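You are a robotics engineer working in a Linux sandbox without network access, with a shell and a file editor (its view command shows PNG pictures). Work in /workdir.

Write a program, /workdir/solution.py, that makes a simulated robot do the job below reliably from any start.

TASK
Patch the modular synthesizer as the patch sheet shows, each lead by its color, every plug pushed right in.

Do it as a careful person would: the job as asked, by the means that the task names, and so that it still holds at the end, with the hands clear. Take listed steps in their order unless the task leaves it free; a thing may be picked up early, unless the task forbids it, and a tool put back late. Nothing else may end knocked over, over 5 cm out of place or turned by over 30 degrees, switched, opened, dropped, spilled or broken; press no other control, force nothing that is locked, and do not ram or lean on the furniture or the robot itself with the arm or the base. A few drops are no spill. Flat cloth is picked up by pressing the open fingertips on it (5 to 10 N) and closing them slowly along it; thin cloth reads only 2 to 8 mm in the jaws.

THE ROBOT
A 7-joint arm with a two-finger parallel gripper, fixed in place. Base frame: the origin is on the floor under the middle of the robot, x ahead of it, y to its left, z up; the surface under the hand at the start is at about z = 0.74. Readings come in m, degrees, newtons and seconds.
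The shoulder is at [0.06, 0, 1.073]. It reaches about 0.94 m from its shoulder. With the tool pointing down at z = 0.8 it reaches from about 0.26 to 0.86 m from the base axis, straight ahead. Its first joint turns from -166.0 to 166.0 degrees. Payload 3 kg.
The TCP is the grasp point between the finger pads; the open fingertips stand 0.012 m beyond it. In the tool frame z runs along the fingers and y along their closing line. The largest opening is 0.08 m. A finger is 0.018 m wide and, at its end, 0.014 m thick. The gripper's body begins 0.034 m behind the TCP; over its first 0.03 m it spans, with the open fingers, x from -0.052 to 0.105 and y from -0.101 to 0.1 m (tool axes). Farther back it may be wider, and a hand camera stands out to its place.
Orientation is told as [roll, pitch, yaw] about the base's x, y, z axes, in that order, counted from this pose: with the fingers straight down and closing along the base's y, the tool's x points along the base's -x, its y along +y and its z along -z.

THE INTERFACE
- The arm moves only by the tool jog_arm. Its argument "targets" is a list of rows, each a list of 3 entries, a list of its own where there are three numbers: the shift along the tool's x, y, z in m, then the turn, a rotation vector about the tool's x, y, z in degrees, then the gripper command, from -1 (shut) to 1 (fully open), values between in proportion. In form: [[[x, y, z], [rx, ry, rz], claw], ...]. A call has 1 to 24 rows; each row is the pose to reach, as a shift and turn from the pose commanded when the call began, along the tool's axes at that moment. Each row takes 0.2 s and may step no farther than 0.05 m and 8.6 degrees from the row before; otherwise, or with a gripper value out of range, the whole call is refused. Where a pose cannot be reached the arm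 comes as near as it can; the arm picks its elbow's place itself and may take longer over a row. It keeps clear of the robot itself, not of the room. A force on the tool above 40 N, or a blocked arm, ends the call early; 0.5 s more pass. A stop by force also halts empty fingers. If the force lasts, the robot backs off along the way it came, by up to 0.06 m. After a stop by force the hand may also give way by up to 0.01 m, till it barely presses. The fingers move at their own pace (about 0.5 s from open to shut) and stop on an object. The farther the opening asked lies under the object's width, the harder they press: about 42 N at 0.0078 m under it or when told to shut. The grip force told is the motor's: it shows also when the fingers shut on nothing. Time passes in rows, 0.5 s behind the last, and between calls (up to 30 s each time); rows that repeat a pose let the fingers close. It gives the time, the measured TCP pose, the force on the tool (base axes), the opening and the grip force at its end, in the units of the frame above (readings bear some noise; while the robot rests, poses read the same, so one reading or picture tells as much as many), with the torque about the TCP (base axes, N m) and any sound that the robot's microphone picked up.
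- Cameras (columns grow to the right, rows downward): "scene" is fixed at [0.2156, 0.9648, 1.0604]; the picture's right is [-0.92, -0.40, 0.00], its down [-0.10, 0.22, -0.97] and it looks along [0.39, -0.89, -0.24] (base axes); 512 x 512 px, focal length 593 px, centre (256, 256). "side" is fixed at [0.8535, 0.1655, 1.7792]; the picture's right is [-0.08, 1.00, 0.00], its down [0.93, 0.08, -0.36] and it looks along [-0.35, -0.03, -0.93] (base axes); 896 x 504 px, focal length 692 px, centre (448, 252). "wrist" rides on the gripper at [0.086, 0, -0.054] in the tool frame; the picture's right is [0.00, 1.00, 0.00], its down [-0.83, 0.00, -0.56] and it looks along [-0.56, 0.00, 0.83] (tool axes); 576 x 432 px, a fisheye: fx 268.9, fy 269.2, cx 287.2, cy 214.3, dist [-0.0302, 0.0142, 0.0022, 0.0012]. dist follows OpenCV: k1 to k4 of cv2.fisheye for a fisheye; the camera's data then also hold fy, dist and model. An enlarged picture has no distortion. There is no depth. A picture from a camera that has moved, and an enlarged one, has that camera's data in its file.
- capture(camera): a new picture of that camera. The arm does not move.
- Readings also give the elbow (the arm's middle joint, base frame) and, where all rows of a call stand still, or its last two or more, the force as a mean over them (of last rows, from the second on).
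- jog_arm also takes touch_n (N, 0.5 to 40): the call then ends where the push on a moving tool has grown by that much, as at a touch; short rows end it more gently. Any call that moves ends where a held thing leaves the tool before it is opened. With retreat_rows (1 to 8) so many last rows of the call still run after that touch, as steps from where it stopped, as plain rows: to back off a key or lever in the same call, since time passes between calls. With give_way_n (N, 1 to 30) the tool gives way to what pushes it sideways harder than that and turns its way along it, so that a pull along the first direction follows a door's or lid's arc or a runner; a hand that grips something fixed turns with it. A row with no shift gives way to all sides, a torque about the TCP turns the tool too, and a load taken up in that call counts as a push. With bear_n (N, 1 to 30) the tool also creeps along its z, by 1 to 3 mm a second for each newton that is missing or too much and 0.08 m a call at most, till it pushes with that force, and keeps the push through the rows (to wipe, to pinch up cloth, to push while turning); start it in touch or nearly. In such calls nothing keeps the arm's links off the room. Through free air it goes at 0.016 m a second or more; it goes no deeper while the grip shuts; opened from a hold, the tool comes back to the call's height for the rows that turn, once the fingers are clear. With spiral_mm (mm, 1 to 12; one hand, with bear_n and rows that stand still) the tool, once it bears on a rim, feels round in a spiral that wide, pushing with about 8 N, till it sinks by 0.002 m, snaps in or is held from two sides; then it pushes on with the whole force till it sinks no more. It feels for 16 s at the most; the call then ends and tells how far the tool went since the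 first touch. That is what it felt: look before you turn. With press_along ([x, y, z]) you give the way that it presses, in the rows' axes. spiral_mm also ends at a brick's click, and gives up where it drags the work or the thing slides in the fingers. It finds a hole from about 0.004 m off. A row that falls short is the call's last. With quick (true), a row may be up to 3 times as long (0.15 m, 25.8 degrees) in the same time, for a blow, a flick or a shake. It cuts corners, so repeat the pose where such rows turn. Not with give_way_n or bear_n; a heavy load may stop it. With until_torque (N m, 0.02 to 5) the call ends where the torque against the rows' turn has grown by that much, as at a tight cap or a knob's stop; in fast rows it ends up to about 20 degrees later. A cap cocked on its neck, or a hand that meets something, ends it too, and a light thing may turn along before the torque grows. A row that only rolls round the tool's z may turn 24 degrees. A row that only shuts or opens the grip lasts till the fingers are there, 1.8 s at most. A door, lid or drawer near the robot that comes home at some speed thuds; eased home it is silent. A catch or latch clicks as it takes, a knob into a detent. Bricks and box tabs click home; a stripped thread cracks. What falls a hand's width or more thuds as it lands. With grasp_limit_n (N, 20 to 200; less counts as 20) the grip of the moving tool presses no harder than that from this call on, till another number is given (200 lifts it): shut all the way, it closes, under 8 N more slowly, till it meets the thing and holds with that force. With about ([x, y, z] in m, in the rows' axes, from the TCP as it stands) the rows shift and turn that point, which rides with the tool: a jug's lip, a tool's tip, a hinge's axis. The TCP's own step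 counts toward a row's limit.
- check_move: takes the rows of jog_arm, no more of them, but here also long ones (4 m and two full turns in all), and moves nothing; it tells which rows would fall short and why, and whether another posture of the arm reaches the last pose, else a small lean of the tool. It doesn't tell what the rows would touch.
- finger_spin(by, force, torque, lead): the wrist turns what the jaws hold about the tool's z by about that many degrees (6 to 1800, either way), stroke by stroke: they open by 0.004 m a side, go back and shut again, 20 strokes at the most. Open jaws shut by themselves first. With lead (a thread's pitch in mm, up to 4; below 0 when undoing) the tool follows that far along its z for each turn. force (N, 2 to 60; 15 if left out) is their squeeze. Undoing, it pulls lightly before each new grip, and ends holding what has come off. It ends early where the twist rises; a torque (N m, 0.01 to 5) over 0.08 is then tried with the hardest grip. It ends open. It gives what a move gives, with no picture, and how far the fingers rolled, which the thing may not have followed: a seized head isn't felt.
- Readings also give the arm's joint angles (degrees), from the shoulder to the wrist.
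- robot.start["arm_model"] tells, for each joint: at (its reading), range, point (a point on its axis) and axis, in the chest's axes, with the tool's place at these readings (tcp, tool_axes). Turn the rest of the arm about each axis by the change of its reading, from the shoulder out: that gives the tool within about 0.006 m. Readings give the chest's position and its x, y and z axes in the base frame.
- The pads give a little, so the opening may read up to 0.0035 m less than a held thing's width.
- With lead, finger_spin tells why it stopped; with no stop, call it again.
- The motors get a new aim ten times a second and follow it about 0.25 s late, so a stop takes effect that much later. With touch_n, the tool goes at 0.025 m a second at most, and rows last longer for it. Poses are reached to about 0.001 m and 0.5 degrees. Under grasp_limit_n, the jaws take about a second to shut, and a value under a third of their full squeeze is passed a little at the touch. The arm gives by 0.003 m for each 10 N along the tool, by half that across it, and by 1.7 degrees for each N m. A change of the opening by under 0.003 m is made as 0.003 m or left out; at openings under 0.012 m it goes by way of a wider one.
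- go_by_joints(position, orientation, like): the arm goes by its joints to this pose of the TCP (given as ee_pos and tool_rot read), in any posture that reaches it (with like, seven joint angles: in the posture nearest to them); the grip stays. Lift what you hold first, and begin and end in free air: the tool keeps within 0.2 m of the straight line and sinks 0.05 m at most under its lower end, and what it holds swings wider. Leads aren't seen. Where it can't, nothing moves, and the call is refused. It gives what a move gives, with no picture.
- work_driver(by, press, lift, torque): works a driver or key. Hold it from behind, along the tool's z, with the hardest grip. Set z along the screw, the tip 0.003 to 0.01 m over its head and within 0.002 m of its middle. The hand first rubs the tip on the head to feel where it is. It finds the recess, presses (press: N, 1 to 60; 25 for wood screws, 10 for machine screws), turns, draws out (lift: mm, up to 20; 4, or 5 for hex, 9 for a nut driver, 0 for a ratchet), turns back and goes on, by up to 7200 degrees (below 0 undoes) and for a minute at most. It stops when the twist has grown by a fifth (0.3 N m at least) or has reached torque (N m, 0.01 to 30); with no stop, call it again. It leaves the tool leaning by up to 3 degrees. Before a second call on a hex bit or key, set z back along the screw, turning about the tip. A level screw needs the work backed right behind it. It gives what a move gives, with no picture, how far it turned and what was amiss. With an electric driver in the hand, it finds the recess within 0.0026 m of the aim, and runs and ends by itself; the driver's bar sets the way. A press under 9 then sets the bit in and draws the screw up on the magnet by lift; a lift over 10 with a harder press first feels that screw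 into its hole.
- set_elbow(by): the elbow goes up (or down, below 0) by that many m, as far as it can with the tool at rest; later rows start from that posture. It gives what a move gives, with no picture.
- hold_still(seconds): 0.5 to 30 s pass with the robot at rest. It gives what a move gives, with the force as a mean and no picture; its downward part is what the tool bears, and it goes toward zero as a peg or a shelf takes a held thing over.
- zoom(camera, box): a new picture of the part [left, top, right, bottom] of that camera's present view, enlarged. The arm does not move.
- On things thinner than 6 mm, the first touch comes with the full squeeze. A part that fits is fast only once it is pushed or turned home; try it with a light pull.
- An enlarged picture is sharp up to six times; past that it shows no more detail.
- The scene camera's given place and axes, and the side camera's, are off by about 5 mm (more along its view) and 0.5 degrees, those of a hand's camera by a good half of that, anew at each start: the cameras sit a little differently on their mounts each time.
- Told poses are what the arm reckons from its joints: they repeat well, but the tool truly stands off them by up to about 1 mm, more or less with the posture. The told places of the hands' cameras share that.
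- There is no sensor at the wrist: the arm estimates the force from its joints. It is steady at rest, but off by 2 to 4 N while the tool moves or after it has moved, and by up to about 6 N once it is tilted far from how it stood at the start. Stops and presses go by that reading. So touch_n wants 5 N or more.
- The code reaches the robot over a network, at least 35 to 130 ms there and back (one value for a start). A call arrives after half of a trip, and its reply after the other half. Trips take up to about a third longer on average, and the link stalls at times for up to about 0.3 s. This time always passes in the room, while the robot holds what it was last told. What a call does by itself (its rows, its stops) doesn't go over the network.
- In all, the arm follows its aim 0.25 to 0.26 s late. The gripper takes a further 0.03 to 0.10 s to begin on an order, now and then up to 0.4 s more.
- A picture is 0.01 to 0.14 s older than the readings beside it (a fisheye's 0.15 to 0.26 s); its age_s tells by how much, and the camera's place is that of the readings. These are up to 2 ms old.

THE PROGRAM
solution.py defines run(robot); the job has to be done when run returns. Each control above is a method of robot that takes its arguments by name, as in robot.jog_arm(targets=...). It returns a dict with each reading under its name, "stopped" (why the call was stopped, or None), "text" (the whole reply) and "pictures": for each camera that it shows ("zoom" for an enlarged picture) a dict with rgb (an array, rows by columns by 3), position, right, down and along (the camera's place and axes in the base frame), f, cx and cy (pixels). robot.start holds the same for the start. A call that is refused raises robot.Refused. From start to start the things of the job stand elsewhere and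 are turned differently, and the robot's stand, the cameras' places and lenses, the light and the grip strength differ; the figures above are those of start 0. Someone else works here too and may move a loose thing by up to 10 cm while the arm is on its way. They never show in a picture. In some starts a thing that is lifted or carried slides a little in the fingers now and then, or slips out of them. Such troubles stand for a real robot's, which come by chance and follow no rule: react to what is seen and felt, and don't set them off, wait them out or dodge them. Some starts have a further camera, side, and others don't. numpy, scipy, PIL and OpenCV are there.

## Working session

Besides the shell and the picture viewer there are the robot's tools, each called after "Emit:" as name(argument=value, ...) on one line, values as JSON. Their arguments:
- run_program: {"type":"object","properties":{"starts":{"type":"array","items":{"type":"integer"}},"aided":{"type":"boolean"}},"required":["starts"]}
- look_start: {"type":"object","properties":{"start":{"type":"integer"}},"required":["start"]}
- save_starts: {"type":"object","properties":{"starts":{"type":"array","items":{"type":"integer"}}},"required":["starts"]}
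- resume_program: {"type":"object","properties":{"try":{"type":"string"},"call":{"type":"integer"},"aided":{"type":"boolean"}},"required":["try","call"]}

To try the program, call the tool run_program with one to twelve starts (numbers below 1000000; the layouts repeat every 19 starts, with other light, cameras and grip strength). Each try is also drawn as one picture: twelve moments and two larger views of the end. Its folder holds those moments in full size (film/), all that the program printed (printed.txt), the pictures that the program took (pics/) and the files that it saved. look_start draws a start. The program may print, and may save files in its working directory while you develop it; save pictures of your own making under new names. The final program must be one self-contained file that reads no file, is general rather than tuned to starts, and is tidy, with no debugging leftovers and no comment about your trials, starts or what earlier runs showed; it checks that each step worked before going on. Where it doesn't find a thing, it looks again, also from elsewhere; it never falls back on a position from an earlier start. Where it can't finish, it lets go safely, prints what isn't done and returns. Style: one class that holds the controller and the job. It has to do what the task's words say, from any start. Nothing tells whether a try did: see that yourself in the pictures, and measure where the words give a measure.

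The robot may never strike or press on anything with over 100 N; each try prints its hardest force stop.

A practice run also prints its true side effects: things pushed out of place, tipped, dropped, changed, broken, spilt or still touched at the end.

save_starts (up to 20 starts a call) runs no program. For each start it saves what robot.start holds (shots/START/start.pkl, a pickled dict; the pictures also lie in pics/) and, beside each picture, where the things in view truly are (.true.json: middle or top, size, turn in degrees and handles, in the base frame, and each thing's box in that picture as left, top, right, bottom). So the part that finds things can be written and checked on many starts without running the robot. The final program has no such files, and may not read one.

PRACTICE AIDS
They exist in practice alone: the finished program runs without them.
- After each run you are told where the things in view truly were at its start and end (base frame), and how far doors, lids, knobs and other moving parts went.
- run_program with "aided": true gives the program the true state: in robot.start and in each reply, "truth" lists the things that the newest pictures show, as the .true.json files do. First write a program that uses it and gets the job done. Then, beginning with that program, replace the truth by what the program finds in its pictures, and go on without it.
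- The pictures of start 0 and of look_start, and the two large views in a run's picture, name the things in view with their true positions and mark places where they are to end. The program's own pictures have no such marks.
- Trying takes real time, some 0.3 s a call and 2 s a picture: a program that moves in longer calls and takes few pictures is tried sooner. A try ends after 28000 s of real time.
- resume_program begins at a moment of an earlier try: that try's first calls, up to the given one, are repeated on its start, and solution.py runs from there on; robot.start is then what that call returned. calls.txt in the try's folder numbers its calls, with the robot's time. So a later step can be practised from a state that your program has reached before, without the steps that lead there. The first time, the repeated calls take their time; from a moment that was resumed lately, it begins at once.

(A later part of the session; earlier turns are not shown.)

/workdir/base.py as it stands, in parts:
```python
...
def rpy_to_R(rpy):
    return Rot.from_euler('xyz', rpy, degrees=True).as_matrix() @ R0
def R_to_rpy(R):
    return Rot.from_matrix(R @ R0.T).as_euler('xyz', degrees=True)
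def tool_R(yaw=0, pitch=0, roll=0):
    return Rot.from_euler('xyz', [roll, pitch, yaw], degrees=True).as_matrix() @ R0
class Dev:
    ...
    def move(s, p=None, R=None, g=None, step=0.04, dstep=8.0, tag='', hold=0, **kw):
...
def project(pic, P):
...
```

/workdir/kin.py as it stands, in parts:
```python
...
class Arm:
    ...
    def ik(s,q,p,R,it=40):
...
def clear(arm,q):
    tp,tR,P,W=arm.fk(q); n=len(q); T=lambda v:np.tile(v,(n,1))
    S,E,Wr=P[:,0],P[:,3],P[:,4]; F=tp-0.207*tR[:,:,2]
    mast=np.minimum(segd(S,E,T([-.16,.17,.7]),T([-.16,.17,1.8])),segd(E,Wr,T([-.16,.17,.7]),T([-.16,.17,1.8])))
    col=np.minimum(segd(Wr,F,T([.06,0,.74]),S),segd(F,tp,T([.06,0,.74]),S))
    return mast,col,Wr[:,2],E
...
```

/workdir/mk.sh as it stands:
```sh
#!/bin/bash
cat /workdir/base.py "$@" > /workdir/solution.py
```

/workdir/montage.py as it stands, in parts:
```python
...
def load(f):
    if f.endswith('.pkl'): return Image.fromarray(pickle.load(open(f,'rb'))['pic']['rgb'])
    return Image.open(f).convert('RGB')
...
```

```bash
cd /workdir && cat ba.py && cat t5.py && cat e5.py
```

```text
import glob,pickle,sys
from base import *
from scipy.optimize import least_squares
fs=sorted(glob.glob('runs/003_start0/z*.pkl'))
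C=np.array([0.587,0.159,0.7863]); a=np.radians(5); u=np.array([np.cos(a),np.sin(a),0]); v=np.array([-u[1],u[0],0])
J=[(0,4.5),(-1,4.5),(-1,3.5),(0,2.5),(0,1.5),(-1,1.5),(-1,.5),(-1,-.5),(0,-1.5),(-1,-1.5),(0,-2.5),(0,-3.5),(-1,-3.5),(-1,-4.5)]
J=np.array([(r*0.04,c*0.038) for r,c in J])
obs=[]
for f in fs:
    D=pickle.load(open(f,'rb')); pic=D['pic']; g=cv2.cvtColor(pic['rgb'],cv2.COLOR_RGB2GRAY).astype(np.float32)
    for j,(ju,jv) in enumerate(J):
        P=C+ju*u+jv*v; c=project(pic,P)
        if not (30<c[0]<546 and 30<c[1]<546): continue
        res=0.0002; n=75
        gg=np.arange(-n,n+1)*res
        G=P+gg[:,None,None]*u+gg[None,:,None]*v
        px=project(pic,G).astype(np.float32)
        im=cv2.remap(g,px[...,0],px[...,1],cv2.INTER_LINEAR)
        # radial gradient along circle r=5.3mm
        rr=np.hypot(*np.meshgrid(np.arange(-36,37),np.arange(-36,37)))*res*1000
        white=abs(round(jv/0.076))%2==0
        t=np.where(rr<2.4,20,np.where(rr<5.3,85,135 if white else 30)).astype(np.float32)
        t=cv2.GaussianBlur(t,(0,0),1.2)
        m=cv2.matchTemplate(im,t,cv2.TM_CCOEFF_NORMED); _,mx,_,(x,y)=cv2.minMaxLoc(m)
        if mx<0.75 or x in(0,m.shape[1]-1) or y in (0,m.shape[0]-1): print('skip',f,j,mx); continue
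        dx=0.5*(m[y,x-1]-m[y,x+1])/(m[y,x-1]-2*mx+m[y,x+1]); dy=0.5*(m[y-1,x]-m[y+1,x])/(m[y-1,x]-2*mx+m[y+1,x])
        Q=P+(y+dy+36-n)*res*u+(x+dx+36-n)*res*v
        obs.append((f,j,project(pic,Q),pic,mx))
print(len(obs))
def corr(pic,x):
    M=np.stack([pic['right'],pic['down'],pic['along']],1)
    M2=M@Rot.from_rotvec(x[3:6]).as_matrix()
    return dict(pic,position=pic['position']+M@x[:3],right=M2[:,0],down=M2[:,1],along=M2[:,2])
def resid(x):
    P=x[7:].reshape(-1,2); r=[]
    for f,j,px,pic,_ in obs:
        r.append(project(corr(pic,x),C+P[j,0]*u+P[j,1]*v+[0,0,x[6]])-px)
    return np.concatenate(r)
x0=np.r_[np.zeros(7),J.ravel()]
s=least_squares(resid,x0,x_scale=0.001,loss='soft_l1')
print(np.round(s.x[:3]*1000,2),np.degrees(s.x[3:6]),s.x[6]); print(np.round(s.x[7:].reshape(-1,2)*1000,2))
r=s.fun.reshape(-1,2)
for f in fs:
    k=[i for i,o in enumerate(obs) if o[0]==f]
    if k: print(f[-9:],len(k),np.round(r[k].mean(0),2),np.round(r[k].std(0),2), round(obs[k[0]][3]['f']))
pickle.dump(s.x,open('ba0.pkl','wb'))
# rectified panel
out=[]
for f in ['z0_0','z0_1','z0_2']:
    pic=corr(pickle.load(open(f'runs/003_start0/{f}.pkl','rb'))['pic'],s.x)
    U=np.arange(85,-85,-0.25)/1000; V=np.arange(215,-215,-0.25)/1000
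    px=project(pic,C+[0,0,s.x[6]]+U[:,None,None]*u+V[None,:,None]*v).astype(np.float32)
    out.append(cv2.remap(pic['rgb'],px[...,0],px[...,1],cv2.INTER_LINEAR))
o=out[0].copy(); o[:,:560]=out[2][:,:560]; o[:,560:1160]=out[1][:,560:1160]
cv2.imwrite('view/panel.png',o[...,::-1])
import pickle,json
from base import *
from scipy import ndimage
def top_view(pic,x0,y0,nx,ny,res,z):
    X=x0+res*np.arange(nx); Y=y0+res*np.arange(ny)
    G=np.stack(np.broadcast_arrays(X[:,None],Y[None,:],z),-1)
    px=project(pic,G).astype(np.float32)
    D=G-pic['position']; cosang=(D@pic['along'])/np.linalg.norm(D,axis=-1)
    H,W=pic['rgb'].shape[:2]
    ok=(cosang>0.5)&(px[...,0]>=0)&(px[...,0]<W-1)&(px[...,1]>=0)&(px[...,1]<H-1)
    return cv2.remap(pic['rgb'],px[...,0],px[...,1],cv2.INTER_LINEAR),ok
def template(ang,res):
    g=np.arange(-54,55)*res; X,Y=np.meshgrid(g,g,indexing='ij'); c,s=np.cos(ang),np.sin(ang)
    u=X*c+Y*s; v=-X*s+Y*c
    inside=(abs(u)<0.070)&(abs(v)<0.204)
    light=(abs(u)<0.064)&(abs(v)<0.19)&(np.round(v/0.076)%2==0)&(np.hypot(u-0.037,(v%0.038)-0.019)>0.011)
    t=np.where(inside,light-light[inside].mean(),0).astype(np.float32)
    return t/np.linalg.norm(t),inside.astype(np.float32)
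res=0.004; out={}
for i in range(19):
    t0=time.time()
    d=pickle.load(open(f'shots/{i}/start.pkl','rb'))
    views=[]
    for cam,pic in d['pictures'].items():
        im,ok=top_view(pic,-0.5,-1.1,400,550,res,0.787)
        g=np.log(cv2.cvtColor(im,cv2.COLOR_RGB2GRAY).astype(np.float32)+8); g=np.where(ok,g,np.median(g[ok])).astype(np.float32)
        views.append(cv2.GaussianBlur(g-g.mean(),(0,0),1))
    best=(0,)
    X,Y=np.meshgrid(-0.5+res*np.arange(400),-1.1+res*np.arange(550),indexing='ij'); az=np.arctan2(Y,X); r=np.hypot(X,Y)
    for ang in np.radians(np.arange(0,360,4)):
        t,m=template(ang,res); n=m.sum(); S=[]
        for g in views:
            var=cv2.filter2D(g*g,-1,m)-cv2.filter2D(g,-1,m)**2/n
            S.append(np.clip(cv2.filter2D(g,-1,t)/np.sqrt(var+n*0.05),0,1))
        S=np.array(S); s=(S**2).sum(0)*(np.cos(az-ang)>0.1)*(r>0.3)*(r<1)
        k=np.unravel_index(s.argmax(),s.shape)
        if s[k]>best[0]: best=(s[k],X[k],Y[k],np.degrees(ang),S[:,k[0],k[1]])
    out[i]=best[1:4]
    print(i,np.round(best[:4],3).tolist(),np.round(best[4],2),round(time.time()-t0,1))
pickle.dump(out,open('synths.pkl','wb'))
SY = {(0.378): (0.587, 0.159, 5), 0.4015: (0.28, 0.42, 57), 0.4163: (0.82, 0.0, 0), 0.4297: (0.54, 0.18, -17)}
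def run(robot):
    d = Dev(robot)
    d.note = lambda o, tag='': (setattr(d, 'last', o), o)[1]
    x, y, yaw = SY[robot.start['ee_pos'][0]]
    a = np.radians(yaw); u = np.array([np.cos(a), np.sin(a), 0]); v = np.array([-u[1], u[0], 0]); C = np.array([x, y, 0.74])
    def go(uu, vv, z, pitch, n=1, dy=0):
        p0, R0_ = d.p.copy(), d.R.copy(); p1 = C + uu * u + vv * v + [0, 0, z]; R1 = tool_R(yaw + dy, pitch)
        rv = Rot.from_matrix(R0_.T @ R1).as_rotvec()
        for k in range(1, n + 1):
            t0 = d.last['t']
            o = d.move(p0 + (p1 - p0) * k / n, R0_ @ Rot.from_rotvec(rv * k / n).as_matrix())
            e = np.linalg.norm(d.p - o['ee_pos']) * 1000; ea = Rot.from_matrix(d.R.T @ rpy_to_R(o['tool_rot'])).magnitude() * 57.3
            print(f"{uu:.2f} {vv:.2f} {z:.2f} p{o['tool_rot'][1]:.0f} dt{o['t']-t0:.1f} e{e:.1f} {ea:.1f}", np.round(o['joint angles']).astype(int).tolist(), np.round(o['elbow'], 2).tolist(), o['stopped'] or '')
    go(-0.19, 0, 0.2, 0)
    for vv, uu in ((0.171, 0), (-0.133, -0.04), (0.019, -0.04)):
        go(-0.19, 0, 0.04, 45)
        go(-0.19, 0, 0.10, 45)
        go(uu - 0.01, vv, 0.15, -45, 3)
        go(uu - 0.01, vv, 0.075, -45)
        go(uu - 0.04, vv, 0.15, -45)
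        go(-0.19, 0, 0.10, 45, 3)
```

View /workdir/start0/pics/000_side.png

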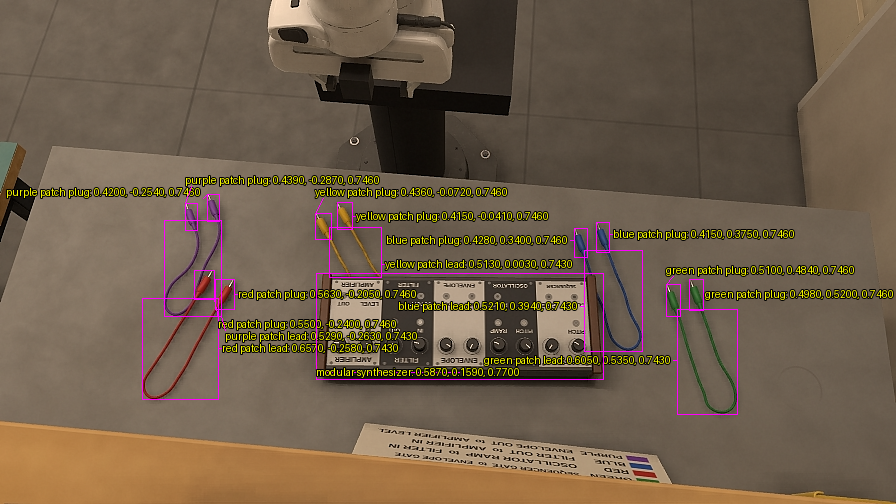

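View /workdir/start0/pics/000_wrist.png

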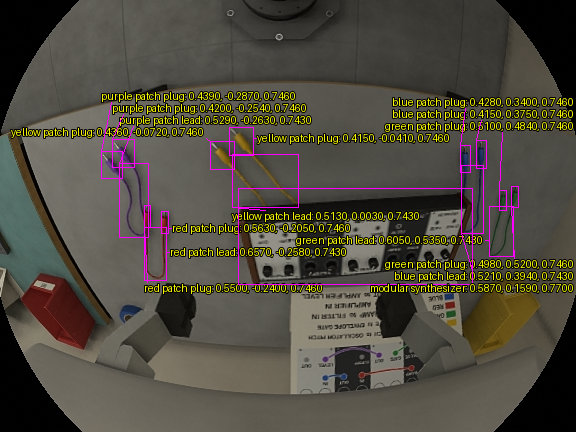

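```bash
cd /workdir && cat > t6.py <<'E'
import pickle,json
from base import *
SY=pickle.load(open('synths.pkl','rb')); SY[3]=(0.41,0.39,55)
tiles=[]
for i in range(19):
    d=pickle.load(open(f'shots/{i}/start.pkl','rb'))
    cam='side' if 'side' in d['pictures'] else 'wrist'
    pic=d['pictures'][cam]
    x,y,yaw=SY[i]; a=np.radians(yaw); u=np.array([np.cos(a),np.sin(a),0]); v=np.array([-u[1],u[0],0]); C=np.array([x,y,0.745])
    U=np.arange(0.25,-0.45,-0.0025); V=np.arange(0.6,-0.6,-0.0025)
    px=project(pic,C+U[:,None,None]*u+V[None,:,None]*v).astype(np.float32)
    im=cv2.remap(pic['rgb'],px[...,0],px[...,1],cv2.INTER_LINEAR).copy()
    b=-C; cv2.circle(im,(int((0.6-b@v)/0.0025),int((0.25-b@u)/0.0025)),5,(255,0,0),-1)
    cv2.putText(im,f'{i} {cam} {x:.2f},{y:.2f},{yaw:.0f}',(5,15),0,0.5,(255,255,0),1)
    tiles.append(im)
tiles.append(tiles[0]*0)
o=np.vstack([np.hstack(tiles[k:k+4]) for k in range(0,20,4)])
cv2.imwrite('view/lay.png',o[...,::-1]); print(o.shape)
E
python3 t6.py; ls shots/0 shots/0/pics; python3 -c "
import pickle
d=pickle.load(open('/workdir/shots/0/start.pkl','rb'))
print(d.keys()); print(d['text'][:1500]); print(d['arm_model'])
"
```

```text
(1400, 1920, 3)
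shots/0:
pics
start.pkl

shots/0/pics:
000_scene.json
000_scene.png
000_scene.true.json
000_side.json
000_side.png
000_side.true.json
000_wrist.json
000_wrist.png
000_wrist.true.json
dict_keys(['stopped', 'text', 't', 'ee_pos', 'tool_rot', 'wrist_force', 'torque', 'opening', 'grip_force', 'joint angles', 'elbow', 'chest position', 'chest axes', 'pictures', 'arm_model'])
t: 0.0
ee_pos: [0.378, 0.0272, 1.0662]
tool_rot: [0.0, -0.1, 0.0]
wrist_force: [0.0, 0.0, 0.0]
torque: [0.0, 0.0, 0.0]
opening: 0.0799
grip_force: 0.1
joint angles: [15.5, -42.9, -9.8, 157.4, -7.4, 65.1, 11.4]
elbow: [-0.0859, -0.055, 1.3599]
chest position: [-0.0, 0.0001, 1.0729]
chest axes: [[1.0, -0.0002, 0.0], [0.0002, 1.0, 0.0], [0.0, 0.0, 1.0]]
{'at': [15.51, -42.87, -9.84, 157.44, -7.4, 65.13, 11.36], 'range': [[-164.0, 164.0], [-99.0, 99.0], [-164.0, 164.0], [6.0, 174.0], [-164.0, 164.0], [-33.0, 179.0], [-209.0, 119.0]], 'point': [[0.06, 0.0, 0.0], [0.06, 0.0, 0.0], [-0.1472, -0.0575, 0.2316], [-0.086, -0.0551, 0.2869], [0.2915, 0.01, 0.2], [0.2915, 0.01, 0.2], [0.3779, 0.0273, 0.0931]], 'axis': [[0.0, 0.0, 1.0], [-0.2673, 0.9636, 0.0], [-0.6556, -0.1819, 0.7329], [-0.1427, 0.9829, 0.1163], [0.8899, 0.1789, -0.4196], [-0.1974, 0.9803, -0.0007], [0.0011, -0.0004, -1.0]], 'slides': [False, False, False, False, False, False, False], 'tcp': [0.378, 0.0272, -0.0069], 'tool_axes': [[-1.0, -0.0003, -0.0011], [-0.0003, 1.0, -0.0004], [0.0011, -0.0004, -1.0]]}
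```

View /workdir/view/lay.png

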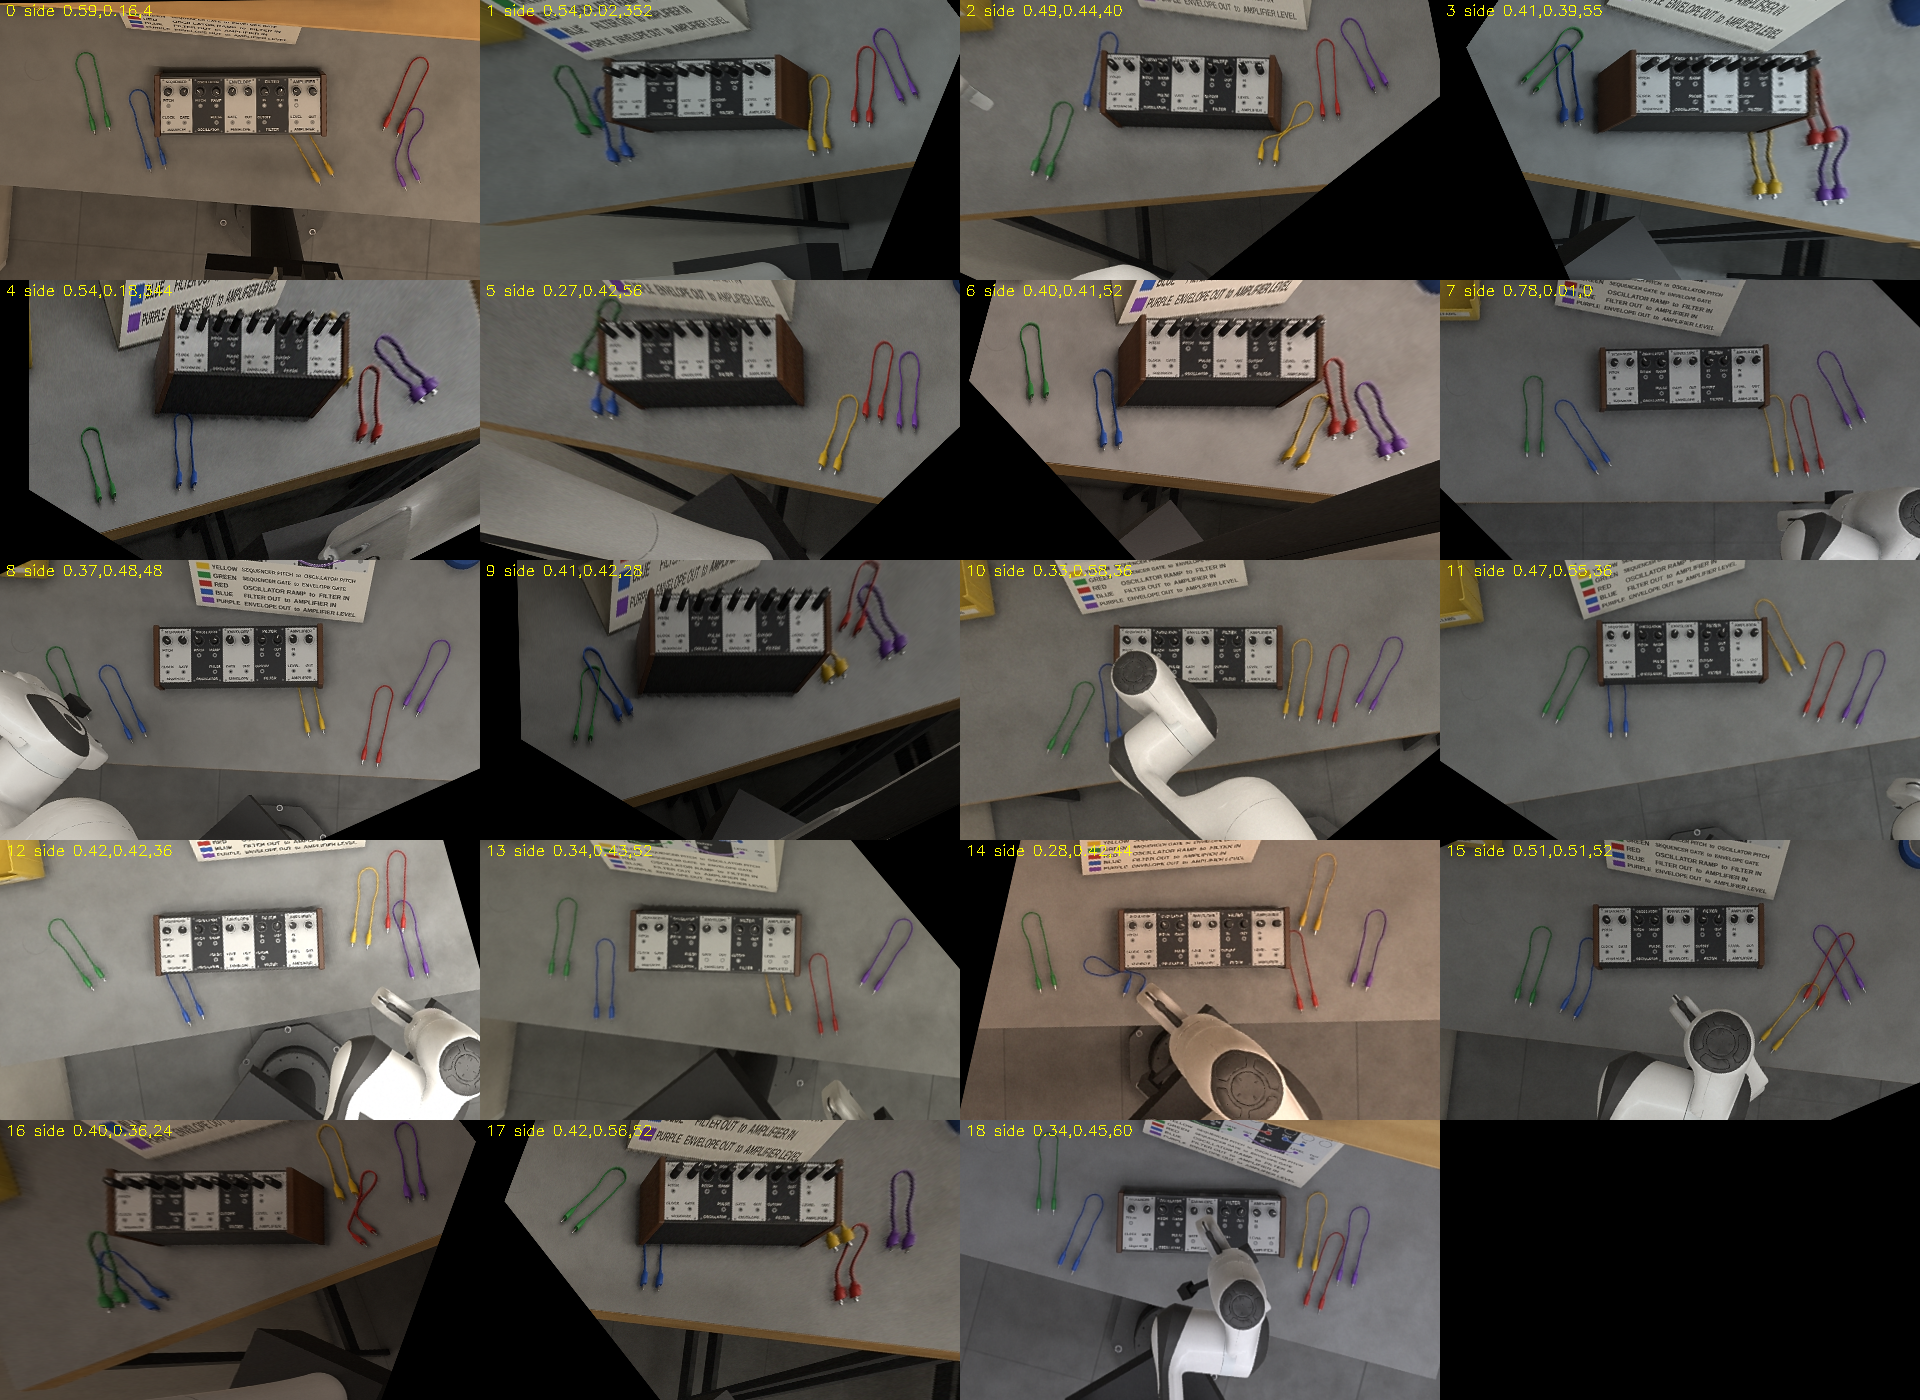

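```bash
cd /workdir && python3 - <<'E'
import pickle
for i in range(19):
    d=pickle.load(open(f'shots/{i}/start.pkl','rb')); print(i,d['ee_pos'],d['chest position'],list(d['pictures']), d['joint angles'])
E
sed -n '3,27p' kin.py > kin_body.py
cat > e6.py <<'E'
SY = {(0.378): (0.587, 0.159, 5), 0.4015: (0.28, 0.42, 57), 0.4163: (0.80, 0.0, 0), 0.4297: (0.54, 0.18, -17)}
def run(robot):
    d = Dev(robot); arm = Arm(robot.start)
    d.note = lambda o, tag='': (setattr(d, 'last', o), o)[1]
    x, y, yaw = SY.get(robot.start['ee_pos'][0], (0.28,0.42,44))
    a = np.radians(yaw); u = np.array([np.cos(a), np.sin(a), 0]); v = np.array([-u[1], u[0], 0]); C = np.array([x, y, 0.74])
    def rep(tag, t0):
        o = d.last
        e = np.linalg.norm(d.p - o['ee_pos']) * 1000; ea = Rot.from_matrix(d.R.T @ rpy_to_R(o['tool_rot'])).magnitude() * 57.3
        print(f"{tag} p{o['tool_rot'][1]:.0f} dt{o['t']-t0:.1f} e{e:.1f} {ea:.1f}", np.round(o['joint angles']).astype(int).tolist(), np.round(o['elbow'], 2).tolist(), np.round(o['wrist_force'],1).tolist(), o['stopped'] or '')
    def go(uu, vv, z, pitch, n=1, dy=0):
        p0, R0_ = d.p.copy(), d.R.copy(); p1 = C + uu * u + vv * v + [0, 0, z]; R1 = tool_R(yaw + dy, pitch)
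        rv = Rot.from_matrix(R0_.T @ R1).as_rotvec()
        for k in range(1, n + 1):
            t0 = d.last['t']
            d.move(p0 + (p1 - p0) * k / n, R0_ @ Rot.from_rotvec(rv * k / n).as_matrix()); rep('jog', t0)
    def gbj(p, R, q):
        t0 = d.last['t']; w0 = time.time()
        try:
            d.last = robot.go_by_joints(position=list(map(float,p)), orientation=R_to_rpy(R).tolist(), like=np.degrees(q).tolist())
        except robot.Refused as e:
            print('refused', e); return
        d.p, d.R = p, R; rep(f'gbj {np.round(np.degrees(q)).astype(int).tolist()} w{time.time()-w0:.1f}', t0)
    rng = np.random.default_rng(0); seeds = rng.uniform(arm.lim[:,0], arm.lim[:,1], (400,7)); seeds[:,1] = abs(seeds[:,1])
    go(-0.19, 0, 0.2, 0)
    for vv, uu in ((0.171, 0), (-0.133, -0.04)):
        q, e = arm.ik(seeds, C + (uu-0.01)*u + vv*v + [0,0,0.07], tool_R(yaw, -45)); q = q[e < 1e-3]
        m = np.degrees(np.minimum(q-arm.lim[:,0], arm.lim[:,1]-q).min(1)); mast, col, wz, E = clear(arm, q)
        ok = (mast>0.12)&(col>0.17)&(E[:,2]>1.0)&(q[:,1]>0)&(q[:,2]>0)&(q[:,6]>-1)
        q = q[ok][np.argmax(m[ok])][None]; print('goal', np.round(np.degrees(q[0])).astype(int).tolist())
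        pa = C + (uu-0.01)*u + vv*v + [0,0,0.15]; pb = C - 0.19*u + [0,0,0.10]
        for t in np.linspace(0,1,10):
            q, e = arm.ik(q, pa*(1-t)+pb*t, tool_R(yaw, -45+90*t))
        gbj(pb, tool_R(yaw,45), q[0])
        print(d.last['text'][:600]) if vv>0 else 0
        go(-0.19, 0, 0.04, 45)
        go(-0.19, 0, 0.10, 45)
        go(uu - 0.01, vv, 0.15, -45, 3)
        go(uu - 0.01, vv, 0.075, -45)
        go(uu - 0.04, vv, 0.15, -45)
        go(-0.19, 0, 0.10, 45, 2)
E
./mk.sh kin_body.py e6.py
```

```text
0 [0.378, 0.0272, 1.0662] [-0.0, 0.0001, 1.0729] ['scene', 'wrist', 'side'] [15.5, -42.9, -9.8, 157.4, -7.4, 65.1, 11.4]
1 [0.303, -0.3085, 1.0907] [0.0, -0.0001, 1.0731] ['scene', 'wrist', 'side'] [-21.0, -32.1, -27.6, 143.6, -15.5, 66.2, -38.4]
2 [0.2127, 0.3774, 1.0646] [0.0, 0.0001, 1.0732] ['scene', 'wrist', 'side'] [66.8, -24.2, 1.1, 144.7, 0.5, 59.3, 67.5]
3 [0.1601, 0.5202, 1.0446] [0.0001, -0.0002, 1.0728] ['scene', 'wrist', 'side'] [78.0, -1.4, 1.1, 124.3, 0.0, 57.1, 79.1]
4 [0.4297, 0.2244, 1.0603] [-0.0, 0.0001, 1.073] ['scene', 'wrist', 'side'] [29.5, -19.1, 1.7, 140.7, 0.7, 58.4, 30.8]
5 [0.4015, 0.3244, 1.0469] [0.0001, 0.0001, 1.0731] ['scene', 'wrist', 'side'] [42.8, -11.5, 0.7, 135.3, 0.2, 56.2, 43.4]
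6 [0.4423, 0.3016, 1.0628] [0.0, -0.0001, 1.073] ['scene', 'wrist', 'side'] [38.2, -9.7, 0.0, 131.0, 0.0, 58.8, 38.2]
7 [0.4163, -0.1645, 1.0794] [0.0001, 0.0001, 1.0731] ['scene', 'wrist', 'side'] [-23.4, -27.8, -1.2, 145.4, -0.7, 62.4, -24.2]
8 [0.0331, 0.5107, 1.0028] [-0.0001, -0.0001, 1.073] ['scene', 'wrist', 'side'] [90.6, -1.4, 2.4, 131.0, 0.2, 50.3, 92.8]
9 [0.2146, 0.4686, 1.0902] [0.0001, 0.0, 1.0729] ['scene', 'wrist', 'side'] [71.0, -10.1, 0.7, 127.1, 0.1, 62.9, 71.6]
10 [0.1786, 0.4683, 1.0408] [-0.0, 0.0002, 1.0729] ['scene', 'wrist', 'side'] [75.7, -9.0, 0.1, 133.7, 0.0, 55.3, 75.8]
11 [0.4031, -0.0219, 1.0175] [-0.0001, 0.0, 1.0731] ['scene', 'wrist', 'side'] [-2.8, -33.1, -0.9, 159.0, -0.6, 54.2, -3.3]
12 [0.5204, 0.0342, 1.024] [0.0001, 0.0001, 1.0729] ['scene', 'wrist', 'side'] [4.0, -11.3, 0.2, 138.8, 0.0, 52.6, 4.1]
13 [0.4298, 0.0043, 1.0277] [-0.0003, -0.0001, 1.0731] ['scene', 'wrist', 'side'] [0.3, -28.6, 0.3, 154.0, 0.2, 54.6, 0.6]
14 [0.0832, 0.4022, 1.1034] [-0.0, -0.0, 1.0731] ['scene', 'wrist', 'side'] [71.3, -27.7, 13.8, 140.9, 6.9, 66.3, 80.8]
15 [0.3872, 0.2318, 1.0648] [-0.0, -0.0, 1.0732] ['scene', 'wrist', 'side'] [35.1, -25.2, 0.2, 145.5, 0.1, 59.7, 35.2]
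16 [0.385, 0.1213, 1.0477] [-0.0001, 0.0001, 1.0731] ['scene', 'wrist', 'side'] [62.2, -44.5, -39.0, 154.1, -28.8, 66.3, 44.6]
17 [0.2051, 0.3802, 1.0396] [-0.0, 0.0001, 1.0732] ['scene', 'wrist', 'side'] [67.7, -22.4, 1.4, 147.0, 0.6, 55.4, 68.6]
18 [0.375, 0.4158, 1.0257] [0.0001, 0.0001, 1.073] ['scene', 'wrist', 'side'] [52.3, -1.5, 0.6, 127.4, 0.0, 54.1, 52.9]
```

Emit:
run_program(starts=[4,5])

```text
start 4: the program crashed; ended at 2 s after 1 calls; force stops 0; side effects: none; picture: runs/007_start4/film.png
truly, at the start (base frame, m): yellow patch lead middle [0.595, -0.097, 0.743]; yellow patch plug middle [0.492, -0.063, 0.746], turned -98.0 degrees; yellow patch plug middle [0.487, -0.1, 0.746], turned -98.0 degrees; green patch lead middle [0.472, 0.575, 0.743]; green patch plug middle [0.367, 0.598, 0.746], turned -92.0 degrees; green patch plug middle [0.365, 0.561, 0.746], turned -92.0 degrees; red patch lead middle [0.432, -0.15, 0.743]; red patch plug middle [0.338, -0.096, 0.746], turned -110.0 degrees; red patch plug middle [0.325, -0.131, 0.746], turned -110.0 degrees; blue patch lead middle [0.445, 0.346, 0.743]; blue patch plug middle [0.347, 0.391, 0.746], turned -105.0 degrees; blue patch plug middle [0.337, 0.354, 0.746], turned -105.0 degrees; purple patch lead middle [0.5, -0.246, 0.743]; purple patch plug middle [0.394, -0.263, 0.746], turned -71.0 degrees; purple patch plug middle [0.406, -0.299, 0.746], turned -71.0 degrees; modular synthesizer middle [0.542, 0.184, 0.77], turned -107.0 degrees
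truly, at the end (base frame, m): yellow patch lead middle [0.595, -0.097, 0.743]; yellow patch plug middle [0.492, -0.063, 0.746], turned -98.0 degrees; yellow patch plug middle [0.487, -0.1, 0.746], turned -98.0 degrees; green patch lead middle [0.472, 0.575, 0.743]; green patch plug middle [0.367, 0.598, 0.746], turned -92.0 degrees; green patch plug middle [0.365, 0.561, 0.746], turned -92.0 degrees; red patch lead middle [0.432, -0.15, 0.743]; red patch plug middle [0.338, -0.096, 0.746], turned -110.0 degrees; red patch plug middle [0.325, -0.131, 0.746], turned -110.0 degrees; blue patch lead middle [0.445, 0.346, 0.743]; blue patch plug middle [0.347, 0.391, 0.746], turned -105.0 degrees; blue patch plug middle [0.337, 0.354, 0.746], turned -105.0 degrees; purple patch lead middle [0.5, -0.246, 0.743]; purple patch plug middle [0.394, -0.263, 0.746], turned -71.0 degrees; purple patch plug middle [0.406, -0.299, 0.746], turned -71.0 degrees; modular synthesizer middle [0.542, 0.184, 0.77], turned -107.0 degrees
jog p-0 dt1.4 e0.6 0.2 [30, -16, 9, 158, 4, 38, 52] [0.04, 0.01, 1.4] [0.4, -1.2, 0.0] 
Traceback (most recent call last):
  File "solution.py", line 105, in run
    m = np.degrees(np.minimum(q-arm.lim[:,0], arm.lim[:,1]-q).min(1)); mast, col, wz, E = clear(arm, q)
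                                                                                          ^^^^^
NameError: name 'clear' is not defined

start 5: the program crashed; ended at 3 s after 1 calls; force stops 0; side effects: none; picture: runs/007_start5/film.png
truly, at the start (base frame, m): yellow patch lead middle [0.466, 0.159, 0.743]; yellow patch plug middle [0.371, 0.107, 0.746], turned -51.0 degrees; yellow patch plug middle [0.395, 0.077, 0.746], turned -51.0 degrees; green patch lead middle [0.107, 0.693, 0.744]; green patch plug middle [0.009, 0.646, 0.746], turned -54.0 degrees; green patch plug middle [0.035, 0.614, 0.746], turned -56.0 degrees; red patch lead middle [0.616, 0.215, 0.743]; red patch plug middle [0.53, 0.15, 0.746], turned -43.0 degrees; red patch plug middle [0.558, 0.124, 0.746], turned -43.0 degrees; blue patch lead middle [0.064, 0.6, 0.743]; blue patch plug middle [-0.016, 0.527, 0.746], turned -37.0 degrees; blue patch plug middle [0.013, 0.503, 0.746], turned -37.0 degrees; purple patch lead middle [0.662, 0.156, 0.743]; purple patch plug middle [0.585, 0.081, 0.746], turned -36.0 degrees; purple patch plug middle [0.615, 0.059, 0.746], turned -36.0 degrees; modular synthesizer middle [0.279, 0.42, 0.77], turned -33.0 degrees
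truly, at the end (base frame, m): yellow patch lead middle [0.466, 0.159, 0.743]; yellow patch plug middle [0.371, 0.107, 0.746], turned -51.0 degrees; yellow patch plug middle [0.395, 0.077, 0.746], turned -51.0 degrees; green patch lead middle [0.107, 0.693, 0.744]; green patch plug middle [0.009, 0.646, 0.746], turned -54.0 degrees; green patch plug middle [0.035, 0.614, 0.746], turned -56.0 degrees; red patch lead middle [0.616, 0.215, 0.743]; red patch plug middle [0.53, 0.15, 0.746], turned -43.0 degrees; red patch plug middle [0.558, 0.124, 0.746], turned -43.0 degrees; blue patch lead middle [0.064, 0.6, 0.743]; blue patch plug middle [-0.016, 0.527, 0.746], turned -37.0 degrees; blue patch plug middle [0.013, 0.503, 0.746], turned -37.0 degrees; purple patch lead middle [0.662, 0.156, 0.743]; purple patch plug middle [0.585, 0.081, 0.746], turned -36.0 degrees; purple patch plug middle [0.615, 0.059, 0.746], turned -36.0 degrees; modular synthesizer middle [0.279, 0.42, 0.77], turned -33.0 degrees
jog p0 dt2.5 e1.0 0.1 [49, -38, 22, 174, 20, 44, -4] [-0.05, -0.08, 1.37] [0.9, -2.0, 0.1] 
Traceback (most recent call last):
  File "solution.py", line 105, in run
    m = np.degrees(np.minimum(q-arm.lim[:,0], arm.lim[:,1]-q).min(1)); mast, col, wz, E = clear(arm, q)
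                                                                                          ^^^^^
NameError: name 'clear' is not defined
```

```bash
cd /workdir && sed -n '3,/^if __name__/p' kin.py | sed '$d' > kin_body.py && tail -3 kin_body.py && ./mk.sh kin_body.py e6.py
```

```text
    mast=np.minimum(segd(S,E,T([-.16,.17,.7]),T([-.16,.17,1.8])),segd(E,Wr,T([-.16,.17,.7]),T([-.16,.17,1.8])))
    col=np.minimum(segd(Wr,F,T([.06,0,.74]),S),segd(F,tp,T([.06,0,.74]),S))
    return mast,col,Wr[:,2],E
```

Emit:
run_program(starts=[4,5])

```text
start 4: the program ran to its end; ended at 32 s after 21 calls; force stops 0; side effects: none; picture: runs/008_start4/film.png
truly, at the start (base frame, m): yellow patch lead middle [0.595, -0.097, 0.743]; yellow patch plug middle [0.492, -0.063, 0.746], turned -98.0 degrees; yellow patch plug middle [0.487, -0.1, 0.746], turned -98.0 degrees; green patch lead middle [0.472, 0.575, 0.743]; green patch plug middle [0.367, 0.598, 0.746], turned -92.0 degrees; green patch plug middle [0.365, 0.561, 0.746], turned -92.0 degrees; red patch lead middle [0.432, -0.15, 0.743]; red patch plug middle [0.338, -0.096, 0.746], turned -110.0 degrees; red patch plug middle [0.325, -0.131, 0.746], turned -110.0 degrees; blue patch lead middle [0.445, 0.346, 0.743]; blue patch plug middle [0.347, 0.391, 0.746], turned -105.0 degrees; blue patch plug middle [0.337, 0.354, 0.746], turned -105.0 degrees; purple patch lead middle [0.5, -0.246, 0.743]; purple patch plug middle [0.394, -0.263, 0.746], turned -71.0 degrees; purple patch plug middle [0.406, -0.299, 0.746], turned -71.0 degrees; modular synthesizer middle [0.542, 0.184, 0.77], turned -107.0 degrees
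truly, at the end (base frame, m): yellow patch lead middle [0.595, -0.097, 0.743]; yellow patch plug middle [0.492, -0.063, 0.746], turned -98.0 degrees; yellow patch plug middle [0.487, -0.1, 0.746], turned -98.0 degrees; green patch lead middle [0.472, 0.575, 0.743]; green patch plug middle [0.367, 0.598, 0.746], turned -92.0 degrees; green patch plug middle [0.365, 0.561, 0.746], turned -92.0 degrees; red patch lead middle [0.432, -0.15, 0.743]; red patch plug middle [0.338, -0.096, 0.746], turned -110.0 degrees; red patch plug middle [0.325, -0.131, 0.746], turned -110.0 degrees; blue patch lead middle [0.445, 0.346, 0.743]; blue patch plug middle [0.347, 0.391, 0.746], turned -105.0 degrees; blue patch plug middle [0.337, 0.354, 0.746], turned -105.0 degrees; purple patch lead middle [0.5, -0.246, 0.743]; purple patch plug middle [0.394, -0.263, 0.746], turned -71.0 degrees; purple patch plug middle [0.406, -0.299, 0.746], turned -71.0 degrees; modular synthesizer middle [0.542, 0.184, 0.77], turned -107.0 degrees
 dt1.4 e0.5 0.2 [30, -16, 9, 158, 4, 38, 52] [0.04, 0.01, 1.4] [0.2, -0.9, -0.1] 
goal [-28, 89, 78, 120, -137, 96, 112]
gbj [-61, 99, 81, 133, -58, 90, 89] w1.6 p45 dt4.0 e0.5 0.1 [-59, 87, 78, 134, -50, 81, 84] [0.29, -0.23, 1.07] [-1.9, 0.2, -0.7] 
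t: 5.4
ee_pos: [0.3582, 0.2353, 0.8404]
tool_rot: [0.1, 44.9, -16.9]
wrist_force: [-1.9, 0.2, -0.7]
torque: [0.15, -0.03, -0.28]
opening: 0.0799
grip_force: 0.1
joint angles: [-59.4, 86.7, 78.1, 134.4, -50.4, 80.8, 83.7]
elbow: [0.291, -0.231, 1.074]
chest position: [-0.0, 0.0001, 1.073]
chest axes: [[1.0, -0.0001, 0.0], [0.0001, 1.0, 0.0], [0.0, 0.0, 1.0]]
jog p45 dt1.1 e0.6 0.1 [-55, 82, 69, 132, -50, 72, 78] [0.31, -0.21, 1.09] [-1.6, 0.1, -0.3] 
jog p45 dt1.0 e0.3 0.3 [-58, 79, 76, 135, -45, 76, 80] [0.3, -0.22, 1.11] [-0.6, -0.5, 0.8] 
jog p15 dt1.5 e0.2 0.2 [-49, 67, 81, 133, -62, 68, 91] [0.32, -0.17, 1.18] [-1.5, 1.0, 0.5] 
jog p-15 dt1.4 e0.7 0.4 [-37, 55, 78, 128, -83, 64, 106] [0.32, -0.1, 1.24] [-1.9, 0.6, -1.3] 
jog p-45 dt1.6 e0.3 0.1 [-25, 60, 75, 121, -114, 81, 118] [0.35, -0.05, 1.21] [-2.5, 0.2, -0.7] 
jog p-45 dt1.1 e1.0 0.1 [-24, 75, 72, 119, -127, 87, 119] [0.38, -0.05, 1.13] [-1.6, -0.2, -1.0] 
jog p-45 dt1.2 e0.3 0.1 [-26, 71, 82, 124, -120, 92, 118] [0.37, -0.06, 1.16] [-1.5, 2.2, -0.3] 
jog p0 dt1.9 e0.6 0.2 [-46, 83, 88, 132, -86, 83, 103] [0.34, -0.17, 1.11] [-0.5, 1.6, 0.0] 
jog p45 dt1.8 e0.4 0.1 [-58, 82, 77, 135, -47, 77, 81] [0.29, -0.23, 1.1] [-0.8, -1.2, 2.2] 
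goal [-88, 80, 68, 165, -154, 82, 104]
gbj [-61, 99, 81, 133, -58, 90, 89] w0.5 p45 dt1.2 e0.2 0.1 [-59, 87, 78, 134, -50, 81, 84] [0.29, -0.23, 1.07] [-0.2, -1.3, 0.2] 
jog p45 dt1.0 e0.2 0.1 [-55, 82, 69, 132, -50, 72, 78] [0.31, -0.21, 1.09] [-3.0, 0.4, 0.8] 
jog p45 dt1.1 e0.9 0.2 [-58, 79, 76, 135, -45, 76, 80] [0.3, -0.22, 1.11] [-1.0, -1.5, 1.0] 
jog p15 dt1.4 e0.5 0.3 [-70, 67, 85, 148, -65, 68, 86] [0.24, -0.25, 1.19] [-1.1, -0.5, 1.0] 
jog p-15 dt1.4 e0.5 0.2 [-83, 56, 92, 158, -91, 61, 98] [0.18, -0.25, 1.25] [-2.5, -0.7, -0.1] 
jog p-34 dt1.9 e24.8 11.4 [-93, 31, 100, 162, -109, 41, 116] [0.13, -0.15, 1.35] [-3.0, 1.4, -0.5] 
jog p-34 dt1.1 e36.7 11.1 [-77, 54, 76, 162, -128, 63, 119] [0.2, -0.24, 1.24] [-0.8, 0.6, -0.2] 
jog p-34 dt1.9 e40.6 11.3 [-91, 89, 80, 169, -133, 91, 96] [0.14, -0.32, 1.06] [-1.5, 0.5, -1.4] 
jog p-34 dt0.9 e67.7 33.8 [-91, 89, 80, 169, -133, 91, 96] [0.14, -0.32, 1.06] [-1.8, 0.4, -1.4] 
jog p11 dt1.8 e91.7 33.6 [-70, 87, 79, 145, -86, 81, 90] [0.24, -0.27, 1.07] [-0.8, 1.2, 0.5]

start 5: the program ran to its end; ended at 31 s after 21 calls; force stops 0; side effects: none; picture: runs/008_start5/film.png
truly, at the start (base frame, m): yellow patch lead middle [0.466, 0.159, 0.743]; yellow patch plug middle [0.371, 0.107, 0.746], turned -51.0 degrees; yellow patch plug middle [0.395, 0.077, 0.746], turned -51.0 degrees; green patch lead middle [0.107, 0.693, 0.744]; green patch plug middle [0.009, 0.646, 0.746], turned -54.0 degrees; green patch plug middle [0.035, 0.614, 0.746], turned -56.0 degrees; red patch lead middle [0.616, 0.215, 0.743]; red patch plug middle [0.53, 0.15, 0.746], turned -43.0 degrees; red patch plug middle [0.558, 0.124, 0.746], turned -43.0 degrees; blue patch lead middle [0.064, 0.6, 0.743];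 blue patch plug middle [-0.016, 0.527, 0.746], turned -37.0 degrees; blue patch plug middle [0.013, 0.503, 0.746], turned -37.0 degrees; purple patch lead middle [0.662, 0.156, 0.743]; purple patch plug middle [0.585, 0.081, 0.746], turned -36.0 degrees; purple patch plug middle [0.615, 0.059, 0.746], turned -36.0 degrees; modular synthesizer middle [0.279, 0.42, 0.77], turned -33.0 degrees
truly, at the end (base frame, m): yellow patch lead middle [0.466, 0.159, 0.743]; yellow patch plug middle [0.371, 0.107, 0.746], turned -51.0 degrees; yellow patch plug middle [0.395, 0.077, 0.746], turned -51.0 degrees; green patch lead middle [0.107, 0.693, 0.744]; green patch plug middle [0.009, 0.646, 0.746], turned -54.0 degrees; green patch plug middle [0.035, 0.614, 0.746], turned -56.0 degrees; red patch lead middle [0.616, 0.215, 0.743]; red patch plug middle [0.53, 0.15, 0.746], turned -43.0 degrees; red patch plug middle [0.558, 0.124, 0.746], turned -43.0 degrees; blue patch lead middle [0.064, 0.6, 0.743]; blue patch plug middle [-0.016, 0.527, 0.746], turned -37.0 degrees; blue patch plug middle [0.013, 0.503, 0.746], turned -37.0 degrees; purple patch lead middle [0.662, 0.156, 0.743]; purple patch plug middle [0.585, 0.081, 0.746], turned -36.0 degrees; purple patch plug middle [0.615, 0.059, 0.746], turned -36.0 degrees; modular synthesizer middle [0.279, 0.42, 0.77], turned -33.0 degrees
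jog p0 dt2.5 e1.0 0.1 [49, -38, 22, 174, 20, 44, -4] [-0.05, -0.08, 1.37] [0.9, -2.0, 0.1] 
goal [0, 76, 72, 146, -145, 73, 104]
gbj [-25, 78, 80, 140, -53, 100, 56] w1.6 p45 dt4.1 e0.6 0.2 [-24, 73, 79, 141, -50, 97, 54] [0.37, -0.05, 1.15] [3.1, -1.3, -0.2] 
t: 6.6
ee_pos: [0.1769, 0.2608, 0.8404]
tool_rot: [-0.3, 45.0, 56.8]
wrist_force: [3.1, -1.3, -0.2]
torque: [-0.05, 0.08, -0.27]
opening: 0.0799
grip_force: 0.1
joint angles: [-23.8, 73.4, 79.3, 140.8, -50.4, 96.9, 53.7]
elbow: [0.3739, -0.05, 1.148]
chest position: [0.0001, -0.0, 1.0731]
chest axes: [[1.0, -0.0001, 0.0], [0.0001, 1.0, 0.0], [0.0, 0.0, 1.0]]
jog p45 dt0.9 e0.8 0.3 [-20, 76, 70, 138, -57, 93, 53] [0.38, -0.03, 1.12] [2.7, -0.7, 0.5] 
jog p45 dt1.0 e0.5 0.3 [-24, 73, 79, 141, -50, 96, 54] [0.37, -0.05, 1.15] [2.8, -2.1, 0.7] 
jog p15 dt1.3 e0.3 0.1 [-23, 72, 87, 148, -69, 80, 63] [0.37, -0.04, 1.16] [-0.1, -1.3, 0.4] 
jog p-15 dt1.4 e0.5 0.3 [-17, 68, 88, 151, -96, 67, 80] [0.36, -0.01, 1.19] [0.4, -1.3, -1.2] 
jog p-45 dt1.4 e0.5 0.3 [-4, 65, 84, 148, -130, 69, 104] [0.36, 0.06, 1.2] [-2.5, -1.6, -1.8] 
jog p-45 dt0.9 e0.8 0.4 [3, 67, 71, 145, -141, 69, 110] [0.36, 0.09, 1.17] [-3.1, -1.5, -1.6] 
jog p-45 dt1.2 e0.6 0.2 [-6, 64, 85, 153, -130, 70, 107] [0.35, 0.05, 1.21] [-4.4, -1.0, -2.5] 
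jog p-0 dt1.7 e0.5 0.4 [-23, 70, 89, 153, -82, 72, 71] [0.37, -0.04, 1.18] [-0.5, -1.2, -0.2] 
jog p45 dt1.8 e0.9 0.4 [-24, 72, 79, 141, -50, 96, 53] [0.37, -0.05, 1.16] [3.2, 0.0, 1.3] 
goal [-64, 87, 62, 154, -151, 42, 56]
gbj [-23, 67, 78, 141, -47, 93, 51] w0.4 p45 dt1.0 e0.4 0.1 [-23, 68, 78, 141, -48, 93, 51] [0.37, -0.04, 1.18] [3.2, -0.8, -0.1] 
jog p45 dt0.9 e0.4 0.1 [-18, 71, 69, 139, -54, 88, 50] [0.38, -0.02, 1.15] [4.1, -0.7, 1.0] 
jog p45 dt1.0 e0.4 0.2 [-23, 68, 78, 142, -48, 92, 51] [0.37, -0.04, 1.18] [1.7, 0.0, 0.4] 
jog p15 dt1.3 e1.2 0.1 [-42, 67, 89, 153, -68, 79, 48] [0.33, -0.13, 1.2] [0.2, -1.7, 0.7] 
jog p-15 dt1.4 e0.9 0.2 [-58, 70, 88, 160, -97, 60, 49] [0.29, -0.21, 1.18] [-1.5, -2.7, 0.4] 
jog p-45 dt1.4 e0.4 0.2 [-67, 80, 76, 159, -136, 43, 56] [0.26, -0.26, 1.11] [-1.6, 0.4, -1.2] 
jog p-45 dt0.9 e0.5 0.2 [-62, 84, 63, 154, -151, 42, 59] [0.27, -0.25, 1.07] [-4.2, -1.0, 0.3] 
jog p-45 dt1.2 e1.0 0.2 [-73, 77, 76, 163, -137, 40, 55] [0.23, -0.28, 1.13] [-3.5, -0.9, -2.1] 
jog p-7 dt2.8 e12.7 6.7 [-68, -24, 106, 144, -128, -33, 118] [0.08, 0.17, 1.35] [0.6, -0.5, 0.7] 
jog p-7 dt0.8 e101.6 51.7 [-68, -24, 106, 144, -128, -33, 118] [0.08, 0.17, 1.35] [0.6, -0.6, 0.3]
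```

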